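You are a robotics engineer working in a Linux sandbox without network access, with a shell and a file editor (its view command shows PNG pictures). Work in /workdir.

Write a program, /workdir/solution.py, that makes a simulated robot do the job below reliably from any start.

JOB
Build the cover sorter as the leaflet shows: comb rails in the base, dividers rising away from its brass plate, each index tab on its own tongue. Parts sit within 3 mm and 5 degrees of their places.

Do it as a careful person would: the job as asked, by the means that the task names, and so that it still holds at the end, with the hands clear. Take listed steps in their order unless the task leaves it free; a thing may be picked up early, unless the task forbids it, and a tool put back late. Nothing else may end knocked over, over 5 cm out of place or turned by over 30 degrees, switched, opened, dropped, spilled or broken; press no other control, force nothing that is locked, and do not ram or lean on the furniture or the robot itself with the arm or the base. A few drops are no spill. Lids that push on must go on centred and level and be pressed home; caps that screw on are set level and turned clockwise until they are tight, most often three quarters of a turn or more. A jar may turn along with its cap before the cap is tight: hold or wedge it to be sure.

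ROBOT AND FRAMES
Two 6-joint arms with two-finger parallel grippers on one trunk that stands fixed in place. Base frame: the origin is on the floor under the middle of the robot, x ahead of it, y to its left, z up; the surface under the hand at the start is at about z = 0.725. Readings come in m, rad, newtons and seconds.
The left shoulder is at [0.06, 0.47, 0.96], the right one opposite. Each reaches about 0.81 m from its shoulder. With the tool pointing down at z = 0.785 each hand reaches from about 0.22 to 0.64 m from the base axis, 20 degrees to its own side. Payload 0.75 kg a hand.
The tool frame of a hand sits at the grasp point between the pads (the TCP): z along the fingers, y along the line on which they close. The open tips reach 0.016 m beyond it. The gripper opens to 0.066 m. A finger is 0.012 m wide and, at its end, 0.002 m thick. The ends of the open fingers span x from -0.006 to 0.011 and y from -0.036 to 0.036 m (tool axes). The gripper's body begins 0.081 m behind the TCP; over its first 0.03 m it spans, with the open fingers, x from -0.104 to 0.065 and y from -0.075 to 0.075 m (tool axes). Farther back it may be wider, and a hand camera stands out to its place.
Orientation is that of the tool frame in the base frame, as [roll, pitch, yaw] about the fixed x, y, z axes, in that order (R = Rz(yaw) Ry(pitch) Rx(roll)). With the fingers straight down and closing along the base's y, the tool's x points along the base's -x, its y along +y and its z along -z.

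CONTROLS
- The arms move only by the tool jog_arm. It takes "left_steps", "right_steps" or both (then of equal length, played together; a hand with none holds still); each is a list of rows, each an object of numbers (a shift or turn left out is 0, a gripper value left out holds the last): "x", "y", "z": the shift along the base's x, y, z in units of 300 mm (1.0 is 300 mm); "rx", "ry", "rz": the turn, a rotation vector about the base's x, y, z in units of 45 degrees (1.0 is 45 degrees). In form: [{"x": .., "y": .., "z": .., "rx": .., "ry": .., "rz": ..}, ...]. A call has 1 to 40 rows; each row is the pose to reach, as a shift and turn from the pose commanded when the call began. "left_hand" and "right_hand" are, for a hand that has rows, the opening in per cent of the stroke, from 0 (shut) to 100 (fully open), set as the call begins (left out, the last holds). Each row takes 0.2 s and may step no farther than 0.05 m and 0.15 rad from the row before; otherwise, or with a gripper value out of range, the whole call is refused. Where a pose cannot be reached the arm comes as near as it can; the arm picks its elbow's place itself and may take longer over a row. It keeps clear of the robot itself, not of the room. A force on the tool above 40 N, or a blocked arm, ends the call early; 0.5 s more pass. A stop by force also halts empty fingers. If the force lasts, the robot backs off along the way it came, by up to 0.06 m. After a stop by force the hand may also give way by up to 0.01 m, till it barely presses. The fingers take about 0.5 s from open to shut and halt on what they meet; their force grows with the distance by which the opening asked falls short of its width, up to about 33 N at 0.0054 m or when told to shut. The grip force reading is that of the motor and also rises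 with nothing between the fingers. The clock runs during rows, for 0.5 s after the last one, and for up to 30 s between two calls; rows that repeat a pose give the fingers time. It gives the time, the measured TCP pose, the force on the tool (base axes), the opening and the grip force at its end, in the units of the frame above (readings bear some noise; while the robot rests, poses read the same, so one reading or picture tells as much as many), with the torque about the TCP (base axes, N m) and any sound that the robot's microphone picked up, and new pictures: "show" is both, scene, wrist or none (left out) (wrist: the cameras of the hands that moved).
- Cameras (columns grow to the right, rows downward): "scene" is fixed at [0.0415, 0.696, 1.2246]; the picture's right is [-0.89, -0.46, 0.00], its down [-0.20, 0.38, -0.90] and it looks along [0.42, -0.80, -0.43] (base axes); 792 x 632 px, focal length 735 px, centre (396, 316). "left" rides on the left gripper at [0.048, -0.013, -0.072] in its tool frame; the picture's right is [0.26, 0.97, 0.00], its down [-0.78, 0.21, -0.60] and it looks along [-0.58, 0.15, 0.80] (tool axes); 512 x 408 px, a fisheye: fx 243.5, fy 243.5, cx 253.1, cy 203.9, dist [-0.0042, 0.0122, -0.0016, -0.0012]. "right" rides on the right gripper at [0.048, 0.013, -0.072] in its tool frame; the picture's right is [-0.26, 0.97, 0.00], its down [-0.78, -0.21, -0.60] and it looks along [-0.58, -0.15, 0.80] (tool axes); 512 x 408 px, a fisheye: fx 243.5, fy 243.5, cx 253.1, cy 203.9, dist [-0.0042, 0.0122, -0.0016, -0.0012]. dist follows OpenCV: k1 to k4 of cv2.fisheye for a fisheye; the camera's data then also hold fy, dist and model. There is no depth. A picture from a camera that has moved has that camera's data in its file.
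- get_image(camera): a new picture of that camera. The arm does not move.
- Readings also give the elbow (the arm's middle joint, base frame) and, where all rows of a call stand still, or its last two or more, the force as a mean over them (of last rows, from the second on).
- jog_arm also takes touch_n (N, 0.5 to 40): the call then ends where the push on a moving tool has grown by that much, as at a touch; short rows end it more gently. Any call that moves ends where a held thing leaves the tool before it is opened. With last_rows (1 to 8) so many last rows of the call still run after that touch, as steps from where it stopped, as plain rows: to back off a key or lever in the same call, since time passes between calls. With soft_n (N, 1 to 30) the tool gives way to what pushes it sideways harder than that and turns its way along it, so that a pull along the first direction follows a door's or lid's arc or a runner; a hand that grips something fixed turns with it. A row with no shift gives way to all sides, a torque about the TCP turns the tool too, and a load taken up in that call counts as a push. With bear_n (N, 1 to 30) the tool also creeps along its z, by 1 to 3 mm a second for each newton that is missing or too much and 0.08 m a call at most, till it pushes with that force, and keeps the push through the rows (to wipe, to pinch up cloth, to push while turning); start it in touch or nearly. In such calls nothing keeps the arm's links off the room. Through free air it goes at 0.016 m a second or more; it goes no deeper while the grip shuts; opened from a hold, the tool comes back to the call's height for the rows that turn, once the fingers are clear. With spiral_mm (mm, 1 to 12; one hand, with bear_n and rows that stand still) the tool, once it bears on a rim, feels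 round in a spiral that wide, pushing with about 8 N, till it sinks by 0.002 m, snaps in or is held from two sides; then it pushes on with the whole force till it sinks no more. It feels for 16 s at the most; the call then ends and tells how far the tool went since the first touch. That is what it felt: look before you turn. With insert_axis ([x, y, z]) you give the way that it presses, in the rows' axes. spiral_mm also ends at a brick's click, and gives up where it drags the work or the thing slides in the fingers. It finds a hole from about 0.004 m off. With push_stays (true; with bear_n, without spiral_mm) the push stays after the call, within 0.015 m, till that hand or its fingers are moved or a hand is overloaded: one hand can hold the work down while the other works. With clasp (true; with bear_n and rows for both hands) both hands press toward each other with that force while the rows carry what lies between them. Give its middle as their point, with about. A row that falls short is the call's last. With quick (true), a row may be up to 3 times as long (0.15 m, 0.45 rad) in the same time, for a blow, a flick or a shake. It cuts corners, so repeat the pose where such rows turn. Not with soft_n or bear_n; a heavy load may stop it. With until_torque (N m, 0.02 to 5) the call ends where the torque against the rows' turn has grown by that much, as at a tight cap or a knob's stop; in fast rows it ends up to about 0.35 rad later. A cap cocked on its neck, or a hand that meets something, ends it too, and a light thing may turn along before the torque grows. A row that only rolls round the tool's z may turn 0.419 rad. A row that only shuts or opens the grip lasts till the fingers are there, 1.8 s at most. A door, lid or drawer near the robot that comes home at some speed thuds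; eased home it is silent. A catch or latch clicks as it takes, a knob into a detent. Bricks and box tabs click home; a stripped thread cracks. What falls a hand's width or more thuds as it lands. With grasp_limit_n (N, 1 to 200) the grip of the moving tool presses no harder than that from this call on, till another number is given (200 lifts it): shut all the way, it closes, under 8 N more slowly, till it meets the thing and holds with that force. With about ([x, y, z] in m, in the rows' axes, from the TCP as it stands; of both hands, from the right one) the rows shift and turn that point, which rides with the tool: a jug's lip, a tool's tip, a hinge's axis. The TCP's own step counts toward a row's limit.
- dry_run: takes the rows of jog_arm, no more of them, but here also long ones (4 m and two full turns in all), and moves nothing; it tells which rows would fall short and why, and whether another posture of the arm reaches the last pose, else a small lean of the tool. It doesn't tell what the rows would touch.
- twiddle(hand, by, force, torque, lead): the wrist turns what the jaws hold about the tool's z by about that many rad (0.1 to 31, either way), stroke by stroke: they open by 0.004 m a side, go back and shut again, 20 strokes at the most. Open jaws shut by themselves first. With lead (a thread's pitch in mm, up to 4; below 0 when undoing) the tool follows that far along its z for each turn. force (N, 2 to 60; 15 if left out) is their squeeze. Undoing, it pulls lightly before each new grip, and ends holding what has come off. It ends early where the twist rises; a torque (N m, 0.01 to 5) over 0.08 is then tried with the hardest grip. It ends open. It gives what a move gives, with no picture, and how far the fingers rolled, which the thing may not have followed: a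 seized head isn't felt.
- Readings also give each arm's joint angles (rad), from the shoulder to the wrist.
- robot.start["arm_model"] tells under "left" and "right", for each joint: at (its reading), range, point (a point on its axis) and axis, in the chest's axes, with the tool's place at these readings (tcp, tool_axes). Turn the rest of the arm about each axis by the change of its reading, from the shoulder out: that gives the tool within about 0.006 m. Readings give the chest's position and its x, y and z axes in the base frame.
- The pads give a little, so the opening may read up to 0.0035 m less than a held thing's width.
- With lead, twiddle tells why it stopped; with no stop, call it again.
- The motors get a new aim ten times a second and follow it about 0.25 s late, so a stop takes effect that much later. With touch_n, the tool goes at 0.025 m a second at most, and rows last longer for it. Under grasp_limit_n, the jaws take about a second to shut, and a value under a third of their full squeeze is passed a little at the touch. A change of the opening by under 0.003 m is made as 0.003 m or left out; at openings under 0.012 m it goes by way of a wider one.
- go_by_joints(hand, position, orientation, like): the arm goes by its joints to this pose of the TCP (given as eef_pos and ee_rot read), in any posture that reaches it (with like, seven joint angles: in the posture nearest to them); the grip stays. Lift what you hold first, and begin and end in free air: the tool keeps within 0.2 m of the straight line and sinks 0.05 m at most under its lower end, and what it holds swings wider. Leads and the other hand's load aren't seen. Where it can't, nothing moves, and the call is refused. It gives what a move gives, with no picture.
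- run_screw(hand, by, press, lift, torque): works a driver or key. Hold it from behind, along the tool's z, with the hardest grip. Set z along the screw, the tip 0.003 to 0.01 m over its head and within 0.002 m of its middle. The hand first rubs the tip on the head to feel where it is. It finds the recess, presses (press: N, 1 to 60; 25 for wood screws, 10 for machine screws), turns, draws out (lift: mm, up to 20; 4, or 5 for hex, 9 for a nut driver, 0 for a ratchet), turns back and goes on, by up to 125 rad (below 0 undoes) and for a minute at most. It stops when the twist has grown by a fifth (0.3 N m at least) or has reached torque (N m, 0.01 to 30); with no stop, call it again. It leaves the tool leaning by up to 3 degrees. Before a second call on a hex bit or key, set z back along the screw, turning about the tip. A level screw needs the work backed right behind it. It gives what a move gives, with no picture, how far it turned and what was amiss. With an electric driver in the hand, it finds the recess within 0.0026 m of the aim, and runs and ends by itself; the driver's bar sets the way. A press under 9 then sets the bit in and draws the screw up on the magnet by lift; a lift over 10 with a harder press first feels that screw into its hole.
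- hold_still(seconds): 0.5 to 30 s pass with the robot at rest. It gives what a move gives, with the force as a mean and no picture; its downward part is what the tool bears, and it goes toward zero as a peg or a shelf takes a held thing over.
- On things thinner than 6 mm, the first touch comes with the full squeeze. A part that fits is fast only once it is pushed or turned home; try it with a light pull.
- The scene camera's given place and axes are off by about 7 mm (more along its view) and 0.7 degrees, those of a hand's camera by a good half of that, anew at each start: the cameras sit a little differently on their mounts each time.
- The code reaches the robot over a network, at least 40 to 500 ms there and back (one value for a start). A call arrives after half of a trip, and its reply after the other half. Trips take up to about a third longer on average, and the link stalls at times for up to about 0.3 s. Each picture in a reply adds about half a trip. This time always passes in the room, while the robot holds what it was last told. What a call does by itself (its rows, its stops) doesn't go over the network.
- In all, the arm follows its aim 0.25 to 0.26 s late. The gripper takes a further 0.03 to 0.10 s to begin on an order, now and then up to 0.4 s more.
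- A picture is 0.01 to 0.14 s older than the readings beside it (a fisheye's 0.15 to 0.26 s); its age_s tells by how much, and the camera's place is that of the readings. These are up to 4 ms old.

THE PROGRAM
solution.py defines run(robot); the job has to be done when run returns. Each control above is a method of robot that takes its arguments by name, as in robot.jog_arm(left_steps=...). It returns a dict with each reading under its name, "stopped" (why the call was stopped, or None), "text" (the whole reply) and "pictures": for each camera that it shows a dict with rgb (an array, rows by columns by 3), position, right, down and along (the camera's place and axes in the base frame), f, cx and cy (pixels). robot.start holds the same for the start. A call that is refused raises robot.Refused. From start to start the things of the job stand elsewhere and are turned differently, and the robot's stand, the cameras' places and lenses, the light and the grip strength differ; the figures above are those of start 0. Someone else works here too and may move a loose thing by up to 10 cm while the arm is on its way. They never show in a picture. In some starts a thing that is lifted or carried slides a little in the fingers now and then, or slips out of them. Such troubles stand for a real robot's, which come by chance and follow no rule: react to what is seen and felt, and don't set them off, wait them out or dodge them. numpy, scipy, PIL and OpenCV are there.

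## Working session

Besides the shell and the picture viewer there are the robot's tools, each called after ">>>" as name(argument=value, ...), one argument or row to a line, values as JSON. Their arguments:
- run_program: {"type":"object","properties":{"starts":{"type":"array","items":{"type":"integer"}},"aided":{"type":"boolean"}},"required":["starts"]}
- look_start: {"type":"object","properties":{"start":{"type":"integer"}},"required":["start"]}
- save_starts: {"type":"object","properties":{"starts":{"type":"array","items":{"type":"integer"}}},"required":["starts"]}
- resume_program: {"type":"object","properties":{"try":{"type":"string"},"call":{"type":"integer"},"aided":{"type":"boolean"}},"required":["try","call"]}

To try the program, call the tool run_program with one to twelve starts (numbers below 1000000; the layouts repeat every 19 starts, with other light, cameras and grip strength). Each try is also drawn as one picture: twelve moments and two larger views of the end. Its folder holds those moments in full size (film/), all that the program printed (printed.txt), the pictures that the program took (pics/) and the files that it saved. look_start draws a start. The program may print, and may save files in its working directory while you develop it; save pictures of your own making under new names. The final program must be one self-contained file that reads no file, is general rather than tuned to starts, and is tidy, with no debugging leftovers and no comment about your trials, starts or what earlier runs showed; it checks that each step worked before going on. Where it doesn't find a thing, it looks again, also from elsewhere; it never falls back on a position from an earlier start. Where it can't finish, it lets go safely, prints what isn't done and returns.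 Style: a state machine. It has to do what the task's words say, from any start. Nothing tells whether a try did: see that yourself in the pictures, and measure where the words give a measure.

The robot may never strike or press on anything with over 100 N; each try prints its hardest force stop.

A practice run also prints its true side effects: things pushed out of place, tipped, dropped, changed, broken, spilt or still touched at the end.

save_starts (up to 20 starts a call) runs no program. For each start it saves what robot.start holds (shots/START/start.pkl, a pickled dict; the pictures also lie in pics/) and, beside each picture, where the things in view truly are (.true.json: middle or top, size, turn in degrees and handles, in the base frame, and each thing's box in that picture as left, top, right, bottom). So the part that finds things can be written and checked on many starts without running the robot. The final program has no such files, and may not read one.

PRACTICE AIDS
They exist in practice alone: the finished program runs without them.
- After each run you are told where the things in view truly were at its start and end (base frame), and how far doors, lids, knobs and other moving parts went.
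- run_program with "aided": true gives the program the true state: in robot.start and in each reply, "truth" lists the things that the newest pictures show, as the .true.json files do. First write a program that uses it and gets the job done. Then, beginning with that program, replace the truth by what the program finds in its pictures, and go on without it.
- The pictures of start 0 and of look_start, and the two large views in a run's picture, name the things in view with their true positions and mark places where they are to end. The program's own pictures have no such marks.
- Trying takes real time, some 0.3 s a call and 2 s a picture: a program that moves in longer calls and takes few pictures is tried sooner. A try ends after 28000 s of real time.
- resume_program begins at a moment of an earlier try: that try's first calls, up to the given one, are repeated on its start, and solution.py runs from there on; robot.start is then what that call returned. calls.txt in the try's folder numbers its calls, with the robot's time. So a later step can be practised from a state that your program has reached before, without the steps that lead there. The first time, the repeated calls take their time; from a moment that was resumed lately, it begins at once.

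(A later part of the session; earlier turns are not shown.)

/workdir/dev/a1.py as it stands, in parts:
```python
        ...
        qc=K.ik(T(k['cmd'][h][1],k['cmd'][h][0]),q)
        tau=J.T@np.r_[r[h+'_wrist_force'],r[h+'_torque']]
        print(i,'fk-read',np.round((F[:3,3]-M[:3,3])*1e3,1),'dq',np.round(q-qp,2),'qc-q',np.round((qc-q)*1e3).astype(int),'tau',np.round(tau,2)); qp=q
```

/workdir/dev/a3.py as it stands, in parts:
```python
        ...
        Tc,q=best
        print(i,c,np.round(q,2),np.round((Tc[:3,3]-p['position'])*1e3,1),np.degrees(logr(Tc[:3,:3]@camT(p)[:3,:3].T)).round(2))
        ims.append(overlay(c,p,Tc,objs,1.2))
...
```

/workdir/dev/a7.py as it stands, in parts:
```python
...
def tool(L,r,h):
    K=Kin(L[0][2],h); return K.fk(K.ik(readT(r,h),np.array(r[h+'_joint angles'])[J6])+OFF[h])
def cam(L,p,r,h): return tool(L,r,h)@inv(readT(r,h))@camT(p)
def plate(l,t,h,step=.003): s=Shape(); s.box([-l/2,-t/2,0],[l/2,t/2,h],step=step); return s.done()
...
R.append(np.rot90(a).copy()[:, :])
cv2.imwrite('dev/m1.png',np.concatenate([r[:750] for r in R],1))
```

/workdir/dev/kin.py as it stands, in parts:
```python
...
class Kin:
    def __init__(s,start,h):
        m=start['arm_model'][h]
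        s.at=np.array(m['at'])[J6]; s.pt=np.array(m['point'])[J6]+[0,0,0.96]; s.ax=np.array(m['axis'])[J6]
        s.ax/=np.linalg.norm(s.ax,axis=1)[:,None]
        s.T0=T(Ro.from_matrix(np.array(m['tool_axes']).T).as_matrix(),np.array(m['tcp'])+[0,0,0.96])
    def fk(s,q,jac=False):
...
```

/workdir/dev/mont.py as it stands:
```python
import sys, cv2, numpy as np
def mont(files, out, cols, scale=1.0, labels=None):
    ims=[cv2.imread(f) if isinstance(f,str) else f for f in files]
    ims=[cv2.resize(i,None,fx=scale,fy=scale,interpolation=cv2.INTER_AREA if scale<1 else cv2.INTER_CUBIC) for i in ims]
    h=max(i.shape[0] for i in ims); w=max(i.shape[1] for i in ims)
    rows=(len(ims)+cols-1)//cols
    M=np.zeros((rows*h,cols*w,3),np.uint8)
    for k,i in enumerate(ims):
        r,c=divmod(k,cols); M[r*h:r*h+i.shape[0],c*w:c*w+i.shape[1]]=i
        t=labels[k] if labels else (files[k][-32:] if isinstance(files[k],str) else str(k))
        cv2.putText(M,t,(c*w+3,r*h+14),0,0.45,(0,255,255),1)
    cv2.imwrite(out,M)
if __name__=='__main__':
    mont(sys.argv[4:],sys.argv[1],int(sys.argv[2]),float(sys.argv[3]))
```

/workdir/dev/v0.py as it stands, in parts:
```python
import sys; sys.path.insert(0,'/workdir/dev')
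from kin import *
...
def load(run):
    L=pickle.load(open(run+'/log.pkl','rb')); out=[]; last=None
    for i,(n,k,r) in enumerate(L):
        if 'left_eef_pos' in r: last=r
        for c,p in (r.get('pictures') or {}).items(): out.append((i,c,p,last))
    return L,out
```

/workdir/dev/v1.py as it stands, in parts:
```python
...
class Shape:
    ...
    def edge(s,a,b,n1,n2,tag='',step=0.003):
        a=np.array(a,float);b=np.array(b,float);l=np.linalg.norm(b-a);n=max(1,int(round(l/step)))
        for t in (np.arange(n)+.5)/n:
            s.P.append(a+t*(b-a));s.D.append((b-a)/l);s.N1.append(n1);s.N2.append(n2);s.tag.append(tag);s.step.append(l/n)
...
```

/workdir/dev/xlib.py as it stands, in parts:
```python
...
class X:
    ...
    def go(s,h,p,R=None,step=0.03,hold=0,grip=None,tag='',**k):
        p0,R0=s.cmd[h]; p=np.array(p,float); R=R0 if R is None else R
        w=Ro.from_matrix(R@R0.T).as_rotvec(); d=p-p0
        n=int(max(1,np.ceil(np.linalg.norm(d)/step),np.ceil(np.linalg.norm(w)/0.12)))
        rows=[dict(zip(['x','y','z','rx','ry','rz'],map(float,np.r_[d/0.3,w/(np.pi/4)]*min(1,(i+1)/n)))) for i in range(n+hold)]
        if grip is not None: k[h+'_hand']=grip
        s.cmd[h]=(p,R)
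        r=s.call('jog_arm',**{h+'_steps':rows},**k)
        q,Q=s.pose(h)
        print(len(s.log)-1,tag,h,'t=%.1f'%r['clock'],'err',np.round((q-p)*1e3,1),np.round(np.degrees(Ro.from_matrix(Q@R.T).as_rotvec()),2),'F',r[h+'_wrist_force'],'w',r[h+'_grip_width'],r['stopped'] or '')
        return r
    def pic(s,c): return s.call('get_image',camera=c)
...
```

```bash
cd /workdir; mkdir -p src; cat > src/a_geometry.py <<'E'
import cv2
import numpy as np
from scipy.spatial import cKDTree
from scipy.spatial.transform import Rotation

# --------------------------------------------------------------------------------------
# The kit (metres). A part's frame stands at the middle of its foot, x along it, z up.
# The base's x points to the right and its y away from the brass plate.
# --------------------------------------------------------------------------------------
TABLE_Z = 0.725
BASE_SIZE = (0.210, 0.220, 0.020)
GROOVE_X, GROOVE_WIDTH, GROOVE_LENGTH, GROOVE_DEPTH = 0.088, 0.007, 0.197, 0.008
RAIL_SIZE = (0.196, 0.006, 0.048)
SLOT_PITCH, SLOT_WIDTH, SLOT_DEPTH = 0.028, 0.006, 0.020
DIVIDER_LENGTH, DIVIDER_THICKNESS, NOTCH_WIDTH = 0.204, 0.005, 0.007
DIVIDER_HEIGHTS = tuple(0.056 + 0.011 * k for k in range(7))
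TONGUE_X = (None, -0.070, -0.042, -0.014, 0.014, 0.042, 0.070)
TONGUE_WIDTH, TONGUE_HEIGHT = 0.016, 0.010
TAB_SIZE = (0.032, 0.012, 0.026)
TAB_COLOURS = (None, "red", "orange", "yellow", "green", "blue", "purple")
RACK_FLOOR = 0.010
RAIL_RACK_SIZE, RAIL_RACK_PITCH = (0.140, 0.080, 0.020), 0.044
DIVIDER_RACK_SIZE, DIVIDER_RACK_PITCH = (0.120, 0.264, 0.020), 0.038
RACK_ORDER = (1, 0, 4, 2, 6, 3, 5)

EX, EY, EZ = np.eye(3)


# --------------------------------------------------------------------------------------
# Poses
# --------------------------------------------------------------------------------------
def rotation(vector):
    """The rotation matrix of a rotation vector."""
    return cv2.Rodrigues(np.asarray(vector, float))[0]


def rotation_vector(matrix):
    return Rotation.from_matrix(matrix[:3, :3]).as_rotvec()


def pose(position=(0, 0, 0), turn=None):
    """A 4 x 4 pose from a position and a rotation matrix."""
    matrix = np.eye(4)
    matrix[:3, 3] = position
    if turn is not None:
        matrix[:3, :3] = turn
    return matrix


def upright(x, y, z, yaw=0.0):
    return pose((x, y, z), rotation(EZ * yaw))


def nudge(change):
    """The pose of a small shift and rotation vector."""
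    return pose(change[:3], rotation(change[3:]))


def inverse(matrix):
    return pose(-matrix[:3, :3].T @ matrix[:3, 3], matrix[:3, :3].T)


def transform(matrix, points):
    return np.asarray(points, float) @ matrix[:3, :3].T + matrix[:3, 3]


def yaw_of(matrix):
    return np.arctan2(matrix[1, 0], matrix[0, 0])


def wrap(angle, period=2 * np.pi):
    return (angle + period / 2) % period - period / 2


def frame_twists(matrix):
    """Columns: the world twists of shifts along and turns about a frame's own axes."""
    axes = matrix[:3, :3]
    return np.block([[axes, np.cross(matrix[:3, 3], axes.T).T], [np.zeros((3, 3)), axes]])


# --------------------------------------------------------------------------------------
# Shapes: points on the edges, to match with pictures, and boxes, to know what hides what
# --------------------------------------------------------------------------------------
class Shape:
    def __init__(self):
        self.rows = []
        self.boxes = []

    def add_edge(self, start, end, normal_a, normal_b):
        """Points 1 mm apart; 'stride' is the spacing at which a point is still used."""
        start, end = np.array(start, float), np.array(end, float)
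        length = np.linalg.norm(end - start)
        count = max(1, int(length / 0.001) - 1)
        for index in range(count):
            away = abs(index - count // 2)
            stride = 0.001 * (away & -away) if away else length
            point = start + (end - start) * (index + 1) / (count + 1)
            self.rows.append(np.r_[point, (end - start) / length, normal_a, normal_b, stride])

    def add_solid(self, low, high):
        self.boxes.append((low, high))

    def add_block(self, size):
        low, high = np.multiply(size, (-0.5, -0.5, 0)), np.multiply(size, (0.5, 0.5, 1))
        self.add_solid(low, high)
        self.add_outline([(low[0], 0), (high[0], 0), (high[0], high[2]), (low[0], high[2])], size[1])

    def add_outline(self, corners, thickness):
        """The edges of a plate whose outline runs anticlockwise in x and z."""
        corners = np.array([(x, 0, z) for x, z in corners])
        sides = np.roll(corners, -1, axis=0) - corners
        normals = np.cross(EY, sides / np.linalg.norm(sides, axis=1, keepdims=True))
        half = EY * thickness / 2
        for k, (corner, side, normal) in enumerate(zip(corners, sides, normals)):
            self.add_edge(corner + half, corner + side + half, normal, EY)
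            self.add_edge(corner - half, corner + side - half, normal, -EY)
            if normals[k - 1] @ side < 0:
                self.add_edge(corner - half, corner + half, normals[k - 1], normal)

    def finish(self):
        rows = np.array(self.rows).reshape(-1, 13)
        self.points, self.directions = rows[:, 0:3], rows[:, 3:6]
        self.normals_a, self.normals_b, self.strides = rows[:, 6:9], rows[:, 9:12], rows[:, 12]
        self.boxes = np.array(self.boxes, float).reshape(-1, 2, 3)
        return self

    def hides(self, eye, points):
        """Which of the points lie behind one of the boxes (all in the shape's frame)."""
        rays = points - eye
        rays = np.where(np.abs(rays) < 1e-9, 1e-9, rays)[:, None]
        near = (self.boxes[:, 0] + 2e-4 - eye) / rays
        far = (self.boxes[:, 1] - 2e-4 - eye) / rays
        enter, leave = np.minimum(near, far).max(axis=2), np.maximum(near, far).min(axis=2)
        return ((enter < leave) & (enter < 1) & (leave > 0)).any(axis=1)


def block_shape(size):
    shape = Shape()
    shape.add_block(size)
    return shape.finish()


def base_shape():
    shape = Shape()
    shape.add_block(BASE_SIZE)
    across, along = EX * GROOVE_WIDTH / 2, EY * GROOVE_LENGTH / 2
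    for x in (-GROOVE_X, GROOVE_X):
        middle = np.array([x, 0, BASE_SIZE[2]])
        for sign in (-1, 1):
            shape.add_edge(middle + sign * across - along, middle + sign * across + along, EZ, -sign * EX)
            shape.add_edge(middle + sign * along - across, middle + sign * along + across, EZ, -sign * EY)
    return shape.finish()


def rail_shape():
    shape = Shape()
    end, half, top = RAIL_SIZE[0] / 2, RAIL_SIZE[1] / 2, RAIL_SIZE[2]
    floor = top - SLOT_DEPTH
    corners, tooth_end = [(-end, 0), (end, 0), (end, top)], end
    for k in range(3, -4, -1):
        right, left = k * SLOT_PITCH + SLOT_WIDTH / 2, k * SLOT_PITCH - SLOT_WIDTH / 2
        corners += [(right, top), (right, floor), (left, floor), (left, top)]
        shape.add_solid((right, -half, 0), (tooth_end, half, top))
        tooth_end = left
    shape.add_solid((-end, -half, 0), (tooth_end, half, top))
    shape.add_solid((-end, -half, 0), (end, half, floor))
    shape.add_outline(corners + [(-end, top)], RAIL_SIZE[1])
    return shape.finish()


def divider_shape(rank):
    shape = Shape()
    end, half, top = DIVIDER_LENGTH / 2, DIVIDER_THICKNESS / 2, DIVIDER_HEIGHTS[rank]
    inner, outer = GROOVE_X - NOTCH_WIDTH / 2, GROOVE_X + NOTCH_WIDTH / 2
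    corners = [(-end, 0), (-outer, 0), (-outer, SLOT_DEPTH), (-inner, SLOT_DEPTH), (-inner, 0),
               (inner, 0), (inner, SLOT_DEPTH), (outer, SLOT_DEPTH), (outer, 0), (end, 0), (end, top)]
    for left, right, foot in ((-end, end, SLOT_DEPTH), (-end, -outer, 0), (-inner, inner, 0), (outer, end, 0)):
        shape.add_solid((left, -half, foot), (right, half, top))
    if TONGUE_X[rank] is not None:
        left, right = TONGUE_X[rank] - TONGUE_WIDTH / 2, TONGUE_X[rank] + TONGUE_WIDTH / 2
        tip = top + TONGUE_HEIGHT
        corners += [(right, top), (right, tip), (left, tip), (left, top)]
        shape.add_solid((left, -half, SLOT_DEPTH), (right, half, tip))
    shape.add_outline(corners + [(-end, top)], DIVIDER_THICKNESS)
    return shape.finish()
E
cat > src/b_pictures.py <<'E'


# --------------------------------------------------------------------------------------
# Pictures
# --------------------------------------------------------------------------------------
class Picture:
    """One picture with its lens and the maps that the matching works on."""

    DIRECTIONS = 8

    def __init__(self, data):
        self.rgb = np.ascontiguousarray(data["rgb"])
        self.focal = np.array([data["f"], data.get("fy", data["f"])])
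        self.centre = np.array([data["cx"], data["cy"]])
        self.distortion = np.array(data["dist"]) if "dist" in data else None
        axes = np.array([data["right"], data["down"], data["along"]]).T
        self.given_pose = pose(data["position"], Rotation.from_matrix(axes).as_matrix())
        self.height, self.width = self.rgb.shape[:2]
        self.smooth = cv2.GaussianBlur(self.rgb.astype(np.float32), (0, 0), 0.6)
        red, green, blue = cv2.split(self.smooth)
        self.features = cv2.merge([(red + green + blue) / 3, 1.6 * (red - green), 0.8 * (green - blue)])
        self.usable = np.zeros((self.height, self.width), np.uint8)
        self.usable[3:-3, 3:-3] = 1
        if self.distortion is not None:
            rows, columns = np.ogrid[:self.height, :self.width]
            self.usable[np.hypot(columns - self.centre[0], rows - self.centre[1]) > 1.03 * self.focal[0]] = 0
        self._distances = None

    def _bend(self, angle):
        return np.polyval(np.r_[self.distortion[::-1], 1], angle * angle)

    def project(self, points):
        """Pixels of points given in the camera's frame."""
        if self.distortion is None:
            scale = 1 / np.maximum(points[..., 2], 1e-4)
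        else:
            radius = np.hypot(points[..., 0], points[..., 1]) + 1e-12
            angle = np.minimum(np.arctan2(radius, points[..., 2]), 1.6)
            scale = angle * self._bend(angle) / radius
        return self.centre + self.focal * points[..., :2] * scale[..., None]

    def rays(self, pixels):
        """Directions, in the camera's frame, in which pixels look."""
        flat = (np.asarray(pixels, float) - self.centre) / self.focal
        radius = np.linalg.norm(flat, axis=-1, keepdims=True) + 1e-12
        angle = np.arctan(radius)
        if self.distortion is not None:
            for _ in range(6):
                angle = radius / self._bend(angle)
        return np.concatenate([flat / radius * np.sin(angle), np.cos(angle)], axis=-1)

    def lookup(self, image, pixels):
        """The nearest pixel's value; the picture's border stands for what lies outside."""
        columns = np.clip(np.rint(pixels[..., 0]).astype(int), 0, self.width - 1)
        rows = np.clip(np.rint(pixels[..., 1]).astype(int), 0, self.height - 1)
        return image[rows, columns]

    @staticmethod
    def sample(image, pixels):
        pixels = pixels.astype(np.float32)
        return cv2.remap(image, pixels[..., 0], pixels[..., 1], cv2.INTER_LINEAR, borderMode=cv2.BORDER_REPLICATE)

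    def edge_distances(self):
        """For each direction of an edge's normal, the distance to the nearest such edge."""
        if self._distances is None:
            gx = cv2.Sobel(self.features, cv2.CV_32F, 1, 0, scale=1 / 8)
            gy = cv2.Sobel(self.features, cv2.CV_32F, 0, 1, scale=1 / 8)
            xx, xy, yy = (cv2.GaussianBlur((a * b).sum(axis=2), (0, 0), 0.7) for a, b in ((gx, gx), (gx, gy), (gy, gy)))
            angle = 0.5 * np.arctan2(2 * xy, xx - yy)
            normal = np.dstack([np.cos(angle), np.sin(angle)])
            slope = np.linalg.norm(gx * normal[..., :1] + gy * normal[..., 1:], axis=2)
            grid = np.dstack(np.meshgrid(np.arange(self.width), np.arange(self.height)))
            crest = (slope >= self.sample(slope, grid + normal)) & (slope >= self.sample(slope, grid - normal))
            crest &= (slope > 0.035 * (self.features[..., 0] + 40)) & (self.usable > 0)
            step = np.pi / self.DIRECTIONS
            self._distances = np.array([
                cv2.distanceTransform((~(crest & (np.abs(wrap(angle - k * step, np.pi)) < step))).astype(np.uint8),
                                      cv2.DIST_L2, 3) for k in range(self.DIRECTIONS)])
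        return self._distances

    def edge_distance(self, pixels, normals):
        """How far each pixel is from an edge with such a normal."""
        turn = np.arctan2(normals[..., 1], normals[..., 0])
        direction = np.rint(turn * self.DIRECTIONS / np.pi).astype(int) % self.DIRECTIONS
        columns = np.clip(np.rint(pixels[..., 0]).astype(int), 0, self.width - 1)
        rows = np.clip(np.rint(pixels[..., 1]).astype(int), 0, self.height - 1)
        return self.edge_distances()[direction, rows, columns]

    def find_edges(self, pixels, normals, reach):
        """Along each normal, the offset of the likeliest edge and how clear it is (0 to 1)."""
        offsets = np.arange(-reach - 1, reach + 1.01, 0.5)
        line = pixels[:, None] + offsets[None, :, None] * normals[:, None]
        aside = normals[:, None, ::-1] * (-1, 1)
        profile = sum(self.sample(self.features, line + k * aside) for k in (-1, 0, 1)) / 3
        slope = np.linalg.norm(profile[:, 2:] - profile[:, :-2], axis=2)
        before, middle, after = slope[:, :-2], slope[:, 1:-1], slope[:, 2:]
        contrast = middle / (profile[:, 2:-2, 0] + 40)
        offsets = offsets[2:-2]
        score = ((middle >= before) & (middle > after)) * np.minimum(contrast, 0.15) * np.exp(-(offsets / reach) ** 2)
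        best = (np.arange(len(pixels)), score.argmax(axis=1))
        curvature = np.minimum(before[best] - 2 * middle[best] + after[best], -1e-6)
        offset = offsets[best[1]] + np.clip(0.25 * (before[best] - after[best]) / curvature, -0.3, 0.3)
        return offset, (score[best] > 0) * np.clip((contrast[best] - 0.02) / 0.05, 0, 1)
E
cat > src/c_arms.py <<'E'


# --------------------------------------------------------------------------------------
# Arms
# --------------------------------------------------------------------------------------
JOINTS = [0, 1, 3, 4, 5, 6]

# One finger, with y measured outward from its pad: two convex pieces and its sharp edges.
FINGER_PIECES = (
    np.array([(5.4, 0, 16), (5.4, 2, 16), (-4.5, 0, 16), (-4.5, 2, 16), (15, 6, -37), (13.5, 28, -33),
              (-29, 7.8, -57), (-15, 28, -40)]) / 1000,
    np.array([(15, 6, -37), (13, 31, -32), (23, 6, -45), (25.5, 7, -50), (24, 7, -56), (23, 33, -44),
              (25, 33, -52), (-29, 7.8, -57), (-21, 7.8, -80), (18, 7.8, -80), (18, 36, -80), (-21, 36, -80)]) / 1000,
)


class Arm:
    """One arm's kinematics and its latest readings."""

    def __init__(self, name, start):
        self.name = name
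        model = start["arm_model"][name]
        chest = pose(start["chest position"])
        self.rest = np.array(model["at"])[JOINTS]
        self.limits = np.array(model["range"])[JOINTS]
        self.points = transform(chest, np.array(model["point"])[JOINTS])
        self.axes = np.array(model["axis"])[JOINTS]
        self.axes /= np.linalg.norm(self.axes, axis=1, keepdims=True)
        self.rest_tool = chest @ pose(model["tcp"], Rotation.from_matrix(np.array(model["tool_axes"]).T).as_matrix())
        self.shoulder = self.points[1]
        self.read(start)

    def chain(self, joints):
        """The tool's pose, and each joint's axis and a point on it."""
        frame, axes, points = np.eye(4), np.empty((6, 3)), np.empty((6, 3))
        for k in range(6):
            axes[k], points[k] = frame[:3, :3] @ self.axes[k], transform(frame, self.points[k])
            turn = rotation(self.axes[k] * (joints[k] - self.rest[k]))
            frame = frame @ pose(self.points[k] - turn @ self.points[k], turn)
        return frame @ self.rest_tool, axes, points

    def forward(self, joints):
        return self.chain(joints)[0]

    def mismatch(self, joints, target):
        """How far a pose is from the tool at these joints, and the Jacobian there."""
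        tool, axes, points = self.chain(joints)
        error = np.r_[target[:3, 3] - tool[:3, 3], rotation_vector(target[:3, :3] @ tool[:3, :3].T)]
        return error, np.r_[np.cross(axes, tool[:3, 3] - points).T, axes.T]

    def loads(self, joints):
        """Roughly, the torque that the arm's own weight puts on each joint."""
        tool, axes, points = self.chain(joints)
        masses = ((1, 0.6, points[2]), (2, 0.5, points[3]), (4, 0.9, transform(tool, (-0.01, 0, -0.11))))
        return np.array([sum(-9.81 * mass * np.cross(place - points[k], EZ) @ axes[k]
                             for last, mass, place in masses if k <= last) for k in range(6)])

    def read(self, reply):
        """Take in a reply's readings; the joint angles are sharpened with the tool's pose."""
        joints = np.array(reply[self.name + "_joint angles"])[JOINTS]
        self.read_tool = pose(reply[self.name + "_eef_pos"],
                              Rotation.from_euler("xyz", reply[self.name + "_ee_rot"]).as_matrix())
        error, jacobian = self.mismatch(joints, self.read_tool)
        weighted = jacobian.T * np.repeat((1 / 0.00015, 1 / 0.0007), 3) ** 2
        self.joints = joints + np.linalg.solve(weighted @ jacobian + np.eye(6) / 0.0006 ** 2, weighted @ error)
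        self.opening = reply[self.name + "_grip_width"]
        self.force = np.array(reply[self.name + "_wrist_force"])
E
cat > src/d_world.py <<'E'


# --------------------------------------------------------------------------------------
# The world: one Kalman filter over the arms' errors and the poses of all things
# --------------------------------------------------------------------------------------
OFFSET_SPREAD = (0.012, 0.012, 0.012, 0.025, 0.025, 0.06)
SAG_SPREAD = (1e-6, 0.003, 0.004, 0.01, 0.01, 1e-6)
PLAY_SPREAD = np.array((0.001, 0.001, 0.001, 0.002, 0.002, 0.002))
READING_SPREAD = 0.0004
MOUNT_SPREAD = (0.003, 0.003, 0.003, 0.005, 0.005, 0.005)
PIXEL_SPREAD = 0.9


def on_table(shift, turn):
    """The spreads of a thing that stands on the table."""
    return (shift, shift, 1e-4, 5e-4, 5e-4, turn)


class Body:
    """A frame that rides on a parent (a hand, another body or the room), maybe with a shape."""

    def __init__(self, name, shape, local, parent, slots):
        self.name, self.shape, self.local, self.parent, self.slots = name, shape, local, parent, slots
        self.present = shape is not None

    def pose(self):
        return self.local if self.parent is None else self.parent.pose() @ self.local

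    def twists(self, size):
        """How each entry of the filter's state moves this body."""
        twists = np.zeros((6, size)) if self.parent is None else self.parent.twists(size)
        twists[:, self.slots] += frame_twists(self.pose())
        return twists

    def shift(self, change):
        self.local = self.local @ nudge(change[self.slots])


class Hand:
    """Where a tool truly is: the arm's readings plus each joint's offset, sag and play."""

    def __init__(self, arm, slots):
        self.arm, self.name, self.slots = arm, arm.name, slots
        self.local = np.zeros(18)
        self.camera = None
        self.take_reading()

    def take_reading(self):
        self.joints = self.arm.joints
        self.loads = self.arm.loads(self.joints)
        self._chain = (None, None)

    def error(self, joints=None):
        """True minus read joint angles, here or at other joint angles."""
        loads = self.loads if joints is None else self.arm.loads(joints)
        return self.local[:6] + self.local[6:12] * loads + self.local[12:]

    def chain(self):
        if self._chain[0] is not self.local:
            self._chain = (self.local, self.arm.chain(self.joints + self.error()))
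        return self._chain[1]

    def pose(self):
        return self.chain()[0]

    def twists(self, size):
        _, axes, points = self.chain()
        joint_twists = np.r_[np.cross(points, axes).T, axes.T]
        twists = np.zeros((6, size))
        twists[:, self.slots] = np.hstack([joint_twists, joint_twists * self.loads, joint_twists])
        return twists

    def shift(self, change):
        self.local = self.local + change[self.slots]


class Sighting:
    """The edge points of some bodies that a camera ought to see, and where in the picture."""

    def __init__(self, picture, camera, bodies, hiders, spacing=3.0):
        self.picture, self.camera, self.bodies = picture, camera, bodies
        eye = camera.pose()
        found = [np.zeros((0, 7))]
        for number, body in enumerate(bodies):
            shape, place = body.shape, body.pose()
            seen_from = inverse(eye) @ place
            to_eye = inverse(seen_from)[:3, 3] - shape.points
            chosen = np.flatnonzero(((to_eye * shape.normals_a).sum(axis=1) > 0) | ((to_eye * shape.normals_b).sum(axis=1) > 0))
            pixels = picture.project(transform(seen_from, shape.points[chosen]))
            further = picture.project(transform(seen_from, shape.points[chosen] + 1e-4 * shape.directions[chosen]))
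            apart = np.linalg.norm(further - pixels, axis=1) / 1e-4 * shape.strides[chosen]
            chosen = chosen[(apart >= spacing) & (picture.lookup(picture.usable, pixels) > 0)]
            found.append(np.c_[transform(place, shape.points[chosen]), shape.directions[chosen] @ place[:3, :3].T,
                               np.full(len(chosen), number)])
        found = np.concatenate(found)
        for hider in hiders:
            into = inverse(hider.pose())
            found = found[~hider.shape.hides(transform(into, eye[:3, 3]), transform(into, found[:, :3]))]
        self.owner = found[:, 6].astype(int)
        self.local = np.zeros((len(found), 3))
        self.local_directions = np.zeros((len(found), 3))
        for number, body in enumerate(bodies):
            mine, place = self.owner == number, body.pose()
            self.local[mine] = transform(inverse(place), found[mine, :3])
            self.local_directions[mine] = found[mine, 3:6] @ place[:3, :3]
        self.refresh()

    def refresh(self):
        """Project the points anew, and find how world twists move their pixels."""
        points, directions = np.zeros_like(self.local), np.zeros_like(self.local)
        for number, body in enumerate(self.bodies):
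            mine, place = self.owner == number, body.pose()
            points[mine] = transform(place, self.local[mine])
            directions[mine] = self.local_directions[mine] @ place[:3, :3].T
        into = inverse(self.camera.pose())
        self.pixels = self.picture.project(transform(into, points))
        slopes = np.stack([self.picture.project(transform(into, points + 1e-5 * axis)) - self.pixels
                           for axis in np.eye(3)], axis=2) / 1e-5
        tangents = np.einsum("nij,nj->ni", slopes, directions)
        self.normals = tangents[:, ::-1] * (-1, 1) / (np.linalg.norm(tangents, axis=1, keepdims=True) + 1e-9)
        self.flow = np.concatenate([slopes, np.cross(points[:, None], slopes)], axis=2)
        self.wrenches = np.einsum("ni,nij->nj", self.normals, self.flow)

    def crowded(self):
        """Points with another edge so close beside them that the two blur into one."""
        crowded = np.zeros(len(self.pixels), bool)
        if len(self.pixels) > 1:
            a, b = cKDTree(self.pixels).query_pairs(3.6, output_type="ndarray").T
            beside = np.abs(((self.pixels[a] - self.pixels[b]) * self.normals[a]).sum(axis=1))
            parallel = np.abs((self.normals[a] * self.normals[b]).sum(axis=1)) > 0.9
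            close = parallel & (beside > 0.3) & (beside < 2.4)
            crowded[a[close]] = crowded[b[close]] = True
        return crowded


class World:
    def __init__(self, arms):
        self.covariance = np.zeros((0, 0))
        self.frames = []
        self.random = np.random.default_rng(0)
        self.hands = {}
        for name, arm in arms.items():
            hand = Hand(arm, self._allot(np.r_[OFFSET_SPREAD, SAG_SPREAD, PLAY_SPREAD]))
            self.frames.append(hand)
            self.hands[name] = hand

    def _allot(self, spreads):
        size = len(self.covariance)
        self.covariance = np.pad(self.covariance, (0, len(spreads)))
        self.covariance[size:, size:] = np.diag(np.square(spreads))
        return slice(size, size + len(spreads))

    def add(self, name, shape, local, parent, spreads):
        body = Body(name, shape, local, parent, self._allot(spreads))
        self.frames.append(body)
        return body

    def solids(self):
        return [frame for frame in self.frames if isinstance(frame, Body) and frame.present]

    def twists(self, frame):
        return frame.twists(len(self.covariance))

    def loosen(self, body, spreads):
        """The body may have moved by about this much, in its own axes."""
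        self.covariance[body.slots, body.slots] += np.diag(np.square(spreads))

    def put(self, body, local, parent, spreads):
        """Forget what was known of a body and set it down anew."""
        body.local, body.parent = local, parent
        self.covariance[body.slots] = 0
        self.covariance[:, body.slots] = 0
        self.loosen(body, spreads)

    def attach(self, body, parent):
        """From now on the body rides on another parent; it stays where it is."""
        place, moved_by = body.pose(), self.twists(body)
        if parent is not None:
            moved_by -= self.twists(parent)
        change = np.eye(len(self.covariance))
        change[body.slots] = np.linalg.solve(frame_twists(place), moved_by)
        self.covariance = change @ self.covariance @ change.T
        body.local, body.parent = place if parent is None else inverse(parent.pose()) @ place, parent

    def spread(self, body, relative_to=None):
        """How well a body's pose is known, in its own axes."""
        moved_by = self.twists(body) - (0 if relative_to is None else self.twists(relative_to))
        moved_by = np.linalg.solve(frame_twists(body.pose()), moved_by)
        return np.sqrt(np.diag(moved_by @ self.covariance @ moved_by.T))

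    def take_readings(self):
        """A joint's play is partly forgotten as the arm moves."""
        for hand in self.hands.values():
            kept = np.exp(-np.abs(hand.arm.joints - hand.joints).max() / 0.3)
            play = slice(hand.slots.stop - 6, hand.slots.stop)
            hand.local = hand.local * np.r_[np.ones(12), np.full(6, kept)]
            self.covariance[play] *= kept
            self.covariance[:, play] *= kept
            self.covariance[play, play] += np.diag((1 - kept ** 2) * PLAY_SPREAD ** 2)
            hand.take_reading()

    def snapshot(self):
        return [frame.local for frame in self.frames], self.covariance.copy()

    def restore(self, snapshot, change=None):
        """Go back to a snapshot, and then on by a change of the state."""
        for frame, local in zip(self.frames, snapshot[0]):
            frame.local = local
            if change is not None:
                frame.shift(change)
        self.covariance = snapshot[1].copy()

    def mask_fingers(self, picture, hand):
        into = inverse(hand.camera.local)
        mask = np.zeros_like(picture.usable)
        for side in (-1, 1):
            for piece in FINGER_PIECES:
                corners = transform(into, (piece + EY * hand.arm.opening / 2) * (1, side, 1))
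                outline = cv2.convexHull(picture.project(corners).astype(np.float32))
                cv2.fillConvexPoly(mask, np.rint(outline).astype(np.int32), 1)
        picture.usable[cv2.dilate(mask, np.ones((9, 9), np.uint8)) > 0] = 0

    def _search(self, sighting, moved_by, covariance):
        """The change of the state, within what is unknown, that lays a body's edges on the picture's."""
        values, vectors = np.linalg.eigh(moved_by @ covariance @ moved_by.T)
        root = vectors * np.sqrt(np.maximum(values, 1e-16))
        some = self.random.permutation(len(sighting.pixels))[:160]
        flow, pixels, normals = sighting.flow[some] @ root, sighting.pixels[some], sighting.normals[some]
        _, sizes, directions = np.linalg.svd(flow.reshape(-1, 6) / np.sqrt(len(some)))
        if sizes[0] < 0.6:
            return np.zeros(len(covariance))
        guesses = np.r_[np.zeros((1, 6)), 1.3 * self.random.standard_normal((int(min(3000, 60 + 25 * sizes[0] ** 2)), 6))]
        blur = max(1.0, sizes[0] / 4)
        while True:
            distance = sighting.picture.edge_distance(pixels + np.einsum("nij,gj->gni", flow, guesses), normals)
            score = np.exp(-0.5 * (distance / blur) ** 2).mean(axis=1) - 0.006 * (guesses ** 2).sum(axis=1)
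            guesses = guesses[np.argsort(-score)[:max(6, len(guesses) // 25)]]
            if blur < 0.8:
                break
            steps = self.random.standard_normal((len(guesses) * 20, 6)) * np.minimum(0.7, 0.7 * blur / sizes) @ directions
            guesses = np.r_[guesses, np.repeat(guesses, 20, axis=0) + steps]
            blur *= 0.75
        return covariance @ moved_by.T @ np.linalg.solve(root.T, guesses[0])

    def _refine(self, sighting, prior, change, reaches):
        """Gauss-Newton on the edges; returns the change, the new covariance and each point's agreement."""
        trust = np.where(sighting.crowded(), 0.1, 1.0) / PIXEL_SPREAD ** 2
        prior_information = np.linalg.inv(prior[1])
        for reach in reaches:
            self.restore(prior, change)
            sighting.refresh()
            offset, clarity = sighting.picture.find_edges(sighting.pixels, sighting.normals, reach)
            jacobian, eye = np.zeros((len(offset), len(change))), self.twists(sighting.camera)
            for number, body in enumerate(sighting.bodies):
                mine = sighting.owner == number
                jacobian[mine] = sighting.wrenches[mine] @ (self.twists(body) - eye)
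            step = np.zeros(len(change))
            for scale in (0.6 * reach, 0.4 * reach):
                weight = trust * clarity / (1 + ((offset - jacobian @ step) / scale) ** 2) ** 2
                information = prior_information + jacobian.T @ (weight[:, None] * jacobian)
                step = np.linalg.solve(information, jacobian.T @ (weight * offset) - prior_information @ change)
            change = change + step
        self.restore(prior, change)
        return change, np.linalg.inv(information), (np.abs(offset - jacobian @ step) < 1.0) * np.minimum(1, 2 * clarity)

    def observe(self, picture, camera, bodies, least=0.5):
        """Fit the bodies, one after the other and then together, to a picture, and learn from it.

        Returns for each body the share of its edges that were found and the number of points looked at.
        """
        for hand in self.hands.values():
            play = slice(hand.slots.stop - 6, hand.slots.stop)
            self.covariance[play, play] += np.eye(6) * READING_SPREAD ** 2
        before, total, report, matched = self.snapshot(), np.zeros(len(self.covariance)), {}, []
        for body in bodies:
            sighting = Sighting(picture, camera, [body], self.solids())
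            report[body] = (0.0, len(sighting.pixels))
            if len(sighting.pixels) < 12:
                continue
            prior = self.snapshot()
            change = self._search(sighting, self.twists(body) - self.twists(camera), prior[1])
            self.restore(prior, change)
            sighting = Sighting(picture, camera, [body], self.solids())
            if len(sighting.pixels) >= 12:
                change, covariance, agreement = self._refine(sighting, prior, change, (3, 2, 2))
                report[body] = (agreement.mean(), len(agreement))
            if report[body][0] >= least:
                self.covariance, total = covariance, total + change
                matched.append(body)
            else:
                self.restore(prior)
        if matched:
            sighting = Sighting(picture, camera, matched, self.solids())
            _, covariance, agreement = self._refine(sighting, before, total, (2, 2))
            self.covariance = (covariance + covariance.T) / 2
            for number, body in enumerate(matched):
                mine = sighting.owner == number
                report[body] = (agreement[mine].sum() / max(1, mine.sum()), mine.sum())
        return report
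E
cat > dev/dv.py <<'E'
# dev helpers: load src, build a world from truth, overlays
import glob, pickle, json, sys, time
for _f in sorted(glob.glob('/workdir/src/*.py')): exec(compile(open(_f).read(),_f,'exec'))
sys.path.insert(0,'/workdir/dev')
from mont import mont
np.set_printoptions(precision=4,suppress=True,linewidth=190)
def load(run):
    L=pickle.load(open(glob.glob(f'/workdir/runs/{run}*')[0]+'/log.pkl','rb')); return L
def overlay(w,pic,cam,bodies=None,z=2,mask=True):
    im=cv2.resize(pic.rgb[...,::-1].copy(),None,fx=z,fy=z,interpolation=cv2.INTER_CUBIC)
    if mask:
        cs,_=cv2.findContours(cv2.resize(pic.usable,None,fx=z,fy=z,interpolation=cv2.INTER_NEAREST),cv2.RETR_LIST,cv2.CHAIN_APPROX_SIMPLE); cv2.drawContours(im,cs,-1,(0,0,255),1)
    s=Sighting(pic,cam,bodies if bodies is not None else [b for b in w.solids() if len(b.shape.points)],w.solids(),spacing=5)
    for u in s.pixels: cv2.circle(im,tuple((((u+.5)*z-.5)*8).round().astype(int)),7,(255,255,0),-1,cv2.LINE_AA,3)
    return im
def rectify(pic,Tc,M,xr,yr,res):
    xs=np.arange(xr[0],xr[1],res); ys=np.arange(yr[1],yr[0],-res)
    P=xs[None,:,None]*EX+ys[:,None,None]*EY
    U=pic.project(transform(inverse(Tc)@M,P)).astype(np.float32)
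    return cv2.remap(np.ascontiguousarray(pic.rgb[...,::-1]),U[...,0],U[...,1],cv2.INTER_CUBIC)
def rep(r): return ' '.join(f'{b.name}:{a:.2f}/{n}' for b,(a,n) in r.items() if n>=12)
def true_things(seed):
    T={}
    for c in ['scene','left','right']:
        for t in json.load(open(f'/workdir/shots/{seed%19}/pics/000_{c}.true.json'))['things']: T[(t['name'],tuple(t['centre']))]=t
    return list(T.values())
def tpose(t): return upright(t['centre'][0],t['centre'][1],t['foot_top_z'][0],np.radians(t['yaw']))
def truth_world(start,seed,racks=True):
    arms={h:Arm(h,start) for h in('left','right')}; w=World(arms); T=true_things(seed); B={}
    for h,H in w.hands.items():
        H.camera=w.add(h+'cam',None,inverse(arms[h].forward(arms[h].joints))@Picture(start['pictures'][h]).given_pose,H,MOUNT_SPREAD)
    B['base']=w.add('base',base_shape(),tpose([t for t in T if 'base' in t['name']][0]),None,on_table(.0005,.006))
    R=[tpose(t) for t in T if 'rail' in t['name']]; c=(R[0][:3,3]+R[1][:3,3])/2
    B['rrack']=w.add('rrack',block_shape(RAIL_RACK_SIZE),upright(c[0],c[1],TABLE_Z,yaw_of(R[0])),None,on_table(.0005,.006))
    for k,s in enumerate((-1,1)): B[f'rail{k}']=w.add(f'rail{k}',rail_shape(),pose((0,s*RAIL_RACK_PITCH/2,RACK_FLOOR)),B['rrack'],(.001,.001,.0002,.005,.001,.003))
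    D=[tpose(t) for t in T if 'divider' in t['name']]; c=np.mean([d[:3,3] for d in D],0)
    B['drack']=w.add('drack',block_shape(DIVIDER_RACK_SIZE),upright(c[0],c[1],TABLE_Z,yaw_of(D[0])),None,on_table(.0005,.006))
    for k,r in enumerate(RACK_ORDER): B[f'd{r}']=w.add(f'd{r}',divider_shape(r),pose((0,(k-3)*DIVIDER_RACK_PITCH,RACK_FLOOR)),B['drack'],(.001,.001,.0002,.005,.001,.003))
    for t in T:
        if 'tab' in t['name']: n=t['name'].split()[0]; B[n]=w.add(n,block_shape(TAB_SIZE),tpose(t),None,on_table(.0005,.006))
    return arms,w,B
E
cat > dev/t1.py <<'E'
exec(open('/workdir/dev/dv.py').read())
L=load('003'); arms,w,B=truth_world(L[0][2],0); ims=[]; keep={}
for i,(n,k,r) in enumerate(L):
    if 'left_eef_pos' in r:
        for a in arms.values(): a.read(r)
        w.take_readings()
    for c,p in (r.get('pictures') or {}).items():
        if c=='scene': continue
        t=time.time(); pic=Picture(p); H=w.hands[c]; w.mask_fingers(pic,H)
        R=w.observe(pic,H.camera,[b for n,b in B.items() if 'rack' not in n]); print(i,c,'%.1fs'%(time.time()-t),rep(R))
        keep[i,c]=(pic,H.camera.pose())
        if i in(2,4,11,14,16,19): ims.append(overlay(w,pic,H.camera,z=1.25))
for H in w.hands.values(): print(H.local,H.camera.local[:3,3])
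mont(ims,'dev/m1.png',3,1)
pickle.dump(({k:v[1] for k,v in keep.items()},{n:b.pose() for n,b in B.items()}),open('dev/k003.pkl','wb'))
E
python3 dev/t1.py | cut -c1-250
```

```text
0 right 0.3s base:0.91/134 d1:0.91/135 d0:1.00/128 d4:0.96/136 d2:0.97/132 d6:0.97/102 d3:1.00/75 d5:1.00/88 purple:0.94/16
0 left 0.3s base:0.84/205 rail0:0.90/102 rail1:0.91/91 d1:0.87/48 d0:0.92/48 d4:0.85/58 d2:0.93/58 d6:0.31/29 green:0.93/15 purple:0.93/15
1 left 0.2s base:0.89/147 rail0:0.92/108 rail1:0.88/140 red:0.86/21 orange:0.92/13 yellow:0.86/21 green:0.95/21 blue:0.93/15
2 left 0.2s base:0.67/138 rail0:0.90/186 rail1:0.81/181 red:0.90/21 orange:0.71/14 yellow:1.00/13 green:1.00/25 blue:1.00/15
3 left 0.3s base:0.82/289 rail0:0.79/154 rail1:0.87/184 d1:0.62/40 d0:0.89/38 d4:0.83/54 d2:0.68/38 d6:0.74/59 d3:0.78/41 d5:0.51/53 red:0.93/44 orange:0.88/25 yellow:0.96/47 green:0.82/44 blue:1.00/21
4 left 0.3s base:0.85/231 rail0:0.86/147 rail1:0.85/235 d1:0.62/35 d0:0.68/34 d4:0.73/48 d2:0.82/34 d6:0.79/53 d3:0.65/38 d5:0.69/51 orange:0.96/28 yellow:0.88/17 green:0.85/51
6 left 0.2s base:0.88/357 rail0:0.91/54 d1:0.77/78 d0:0.81/68 d4:0.82/85 d2:0.82/71 d6:0.90/86 d3:0.95/60 d5:0.74/81 purple:0.95/37
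7 left 0.2s base:0.99/499 d1:0.82/57 d0:0.87/64 d4:0.79/93 d2:0.81/65 d6:0.87/63 d3:0.94/49 d5:0.63/39 purple:0.96/51
8 left 0.2s base:0.98/260 rail0:0.89/163 rail1:0.94/84 orange:1.00/14 blue:0.75/12 purple:0.91/34
9 left 0.2s base:0.98/304 rail0:0.89/137 rail1:0.90/96 d4:0.78/15 d2:0.88/26 d6:0.62/16 orange:0.90/21 green:0.84/19 blue:0.73/15 purple:0.90/21
10 left 0.2s base:0.67/48 rail0:0.90/100 rail1:0.83/105 red:0.91/34 yellow:1.00/29 blue:0.95/21 purple:0.90/21
11 left 0.2s rail1:0.85/21 red:0.91/76 yellow:1.00/58 blue:1.00/19
13 right 0.2s base:0.97/202 d1:0.91/138 d0:0.99/132 d4:0.99/145 d2:0.98/137 d6:0.90/93 d3:1.00/84 d5:1.00/107 purple:1.00/21
14 right 0.3s base:0.91/129 rail0:0.87/85 rail1:0.91/54 d1:0.89/87 d0:0.98/86 d4:0.93/138 d2:0.94/131 d6:0.97/161 d3:0.99/87 d5:0.99/83 purple:0.89/18
15 right 0.3s base:1.00/340 rail0:0.88/77 rail1:0.84/74 d1:0.64/14 d0:0.94/16 d4:0.90/31 d2:0.89/46 d6:0.84/63 d3:0.96/50 d5:0.96/47 orange:0.76/21 yellow:0.95/21 green:0.90/20 blue:0.85/13 purple:0.90/21
16 right 0.2s base:0.99/291 rail0:0.93/61 d1:0.92/58 d0:0.90/70 d4:0.95/96 d2:0.85/86
17 right 0.2s base:0.80/300 d1:0.46/12 d6:0.90/54 d3:0.76/37 d5:0.78/27
19 right 0.2s base:0.92/166 d1:0.96/137 d0:0.96/100 d4:0.95/98 d2:1.00/65 d6:0.99/87 d5:0.96/51
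[-0.014  -0.0015  0.0031  0.0319  0.0234  0.0912  0.     -0.0002 -0.0036 -0.001  -0.0014  0.      0.0001  0.0002 -0.0001 -0.0003 -0.     -0.0001] [ 0.0467 -0.0135 -0.0701]
[-0.0002  0.0052 -0.0065 -0.0025  0.0144  0.0541  0.     -0.0005 -0.0003 -0.0013 -0.0009  0.     -0.0007 -0.0001 -0.0003 -0.0015 -0.     -0.0001] [ 0.0527  0.0162 -0.0736]
```

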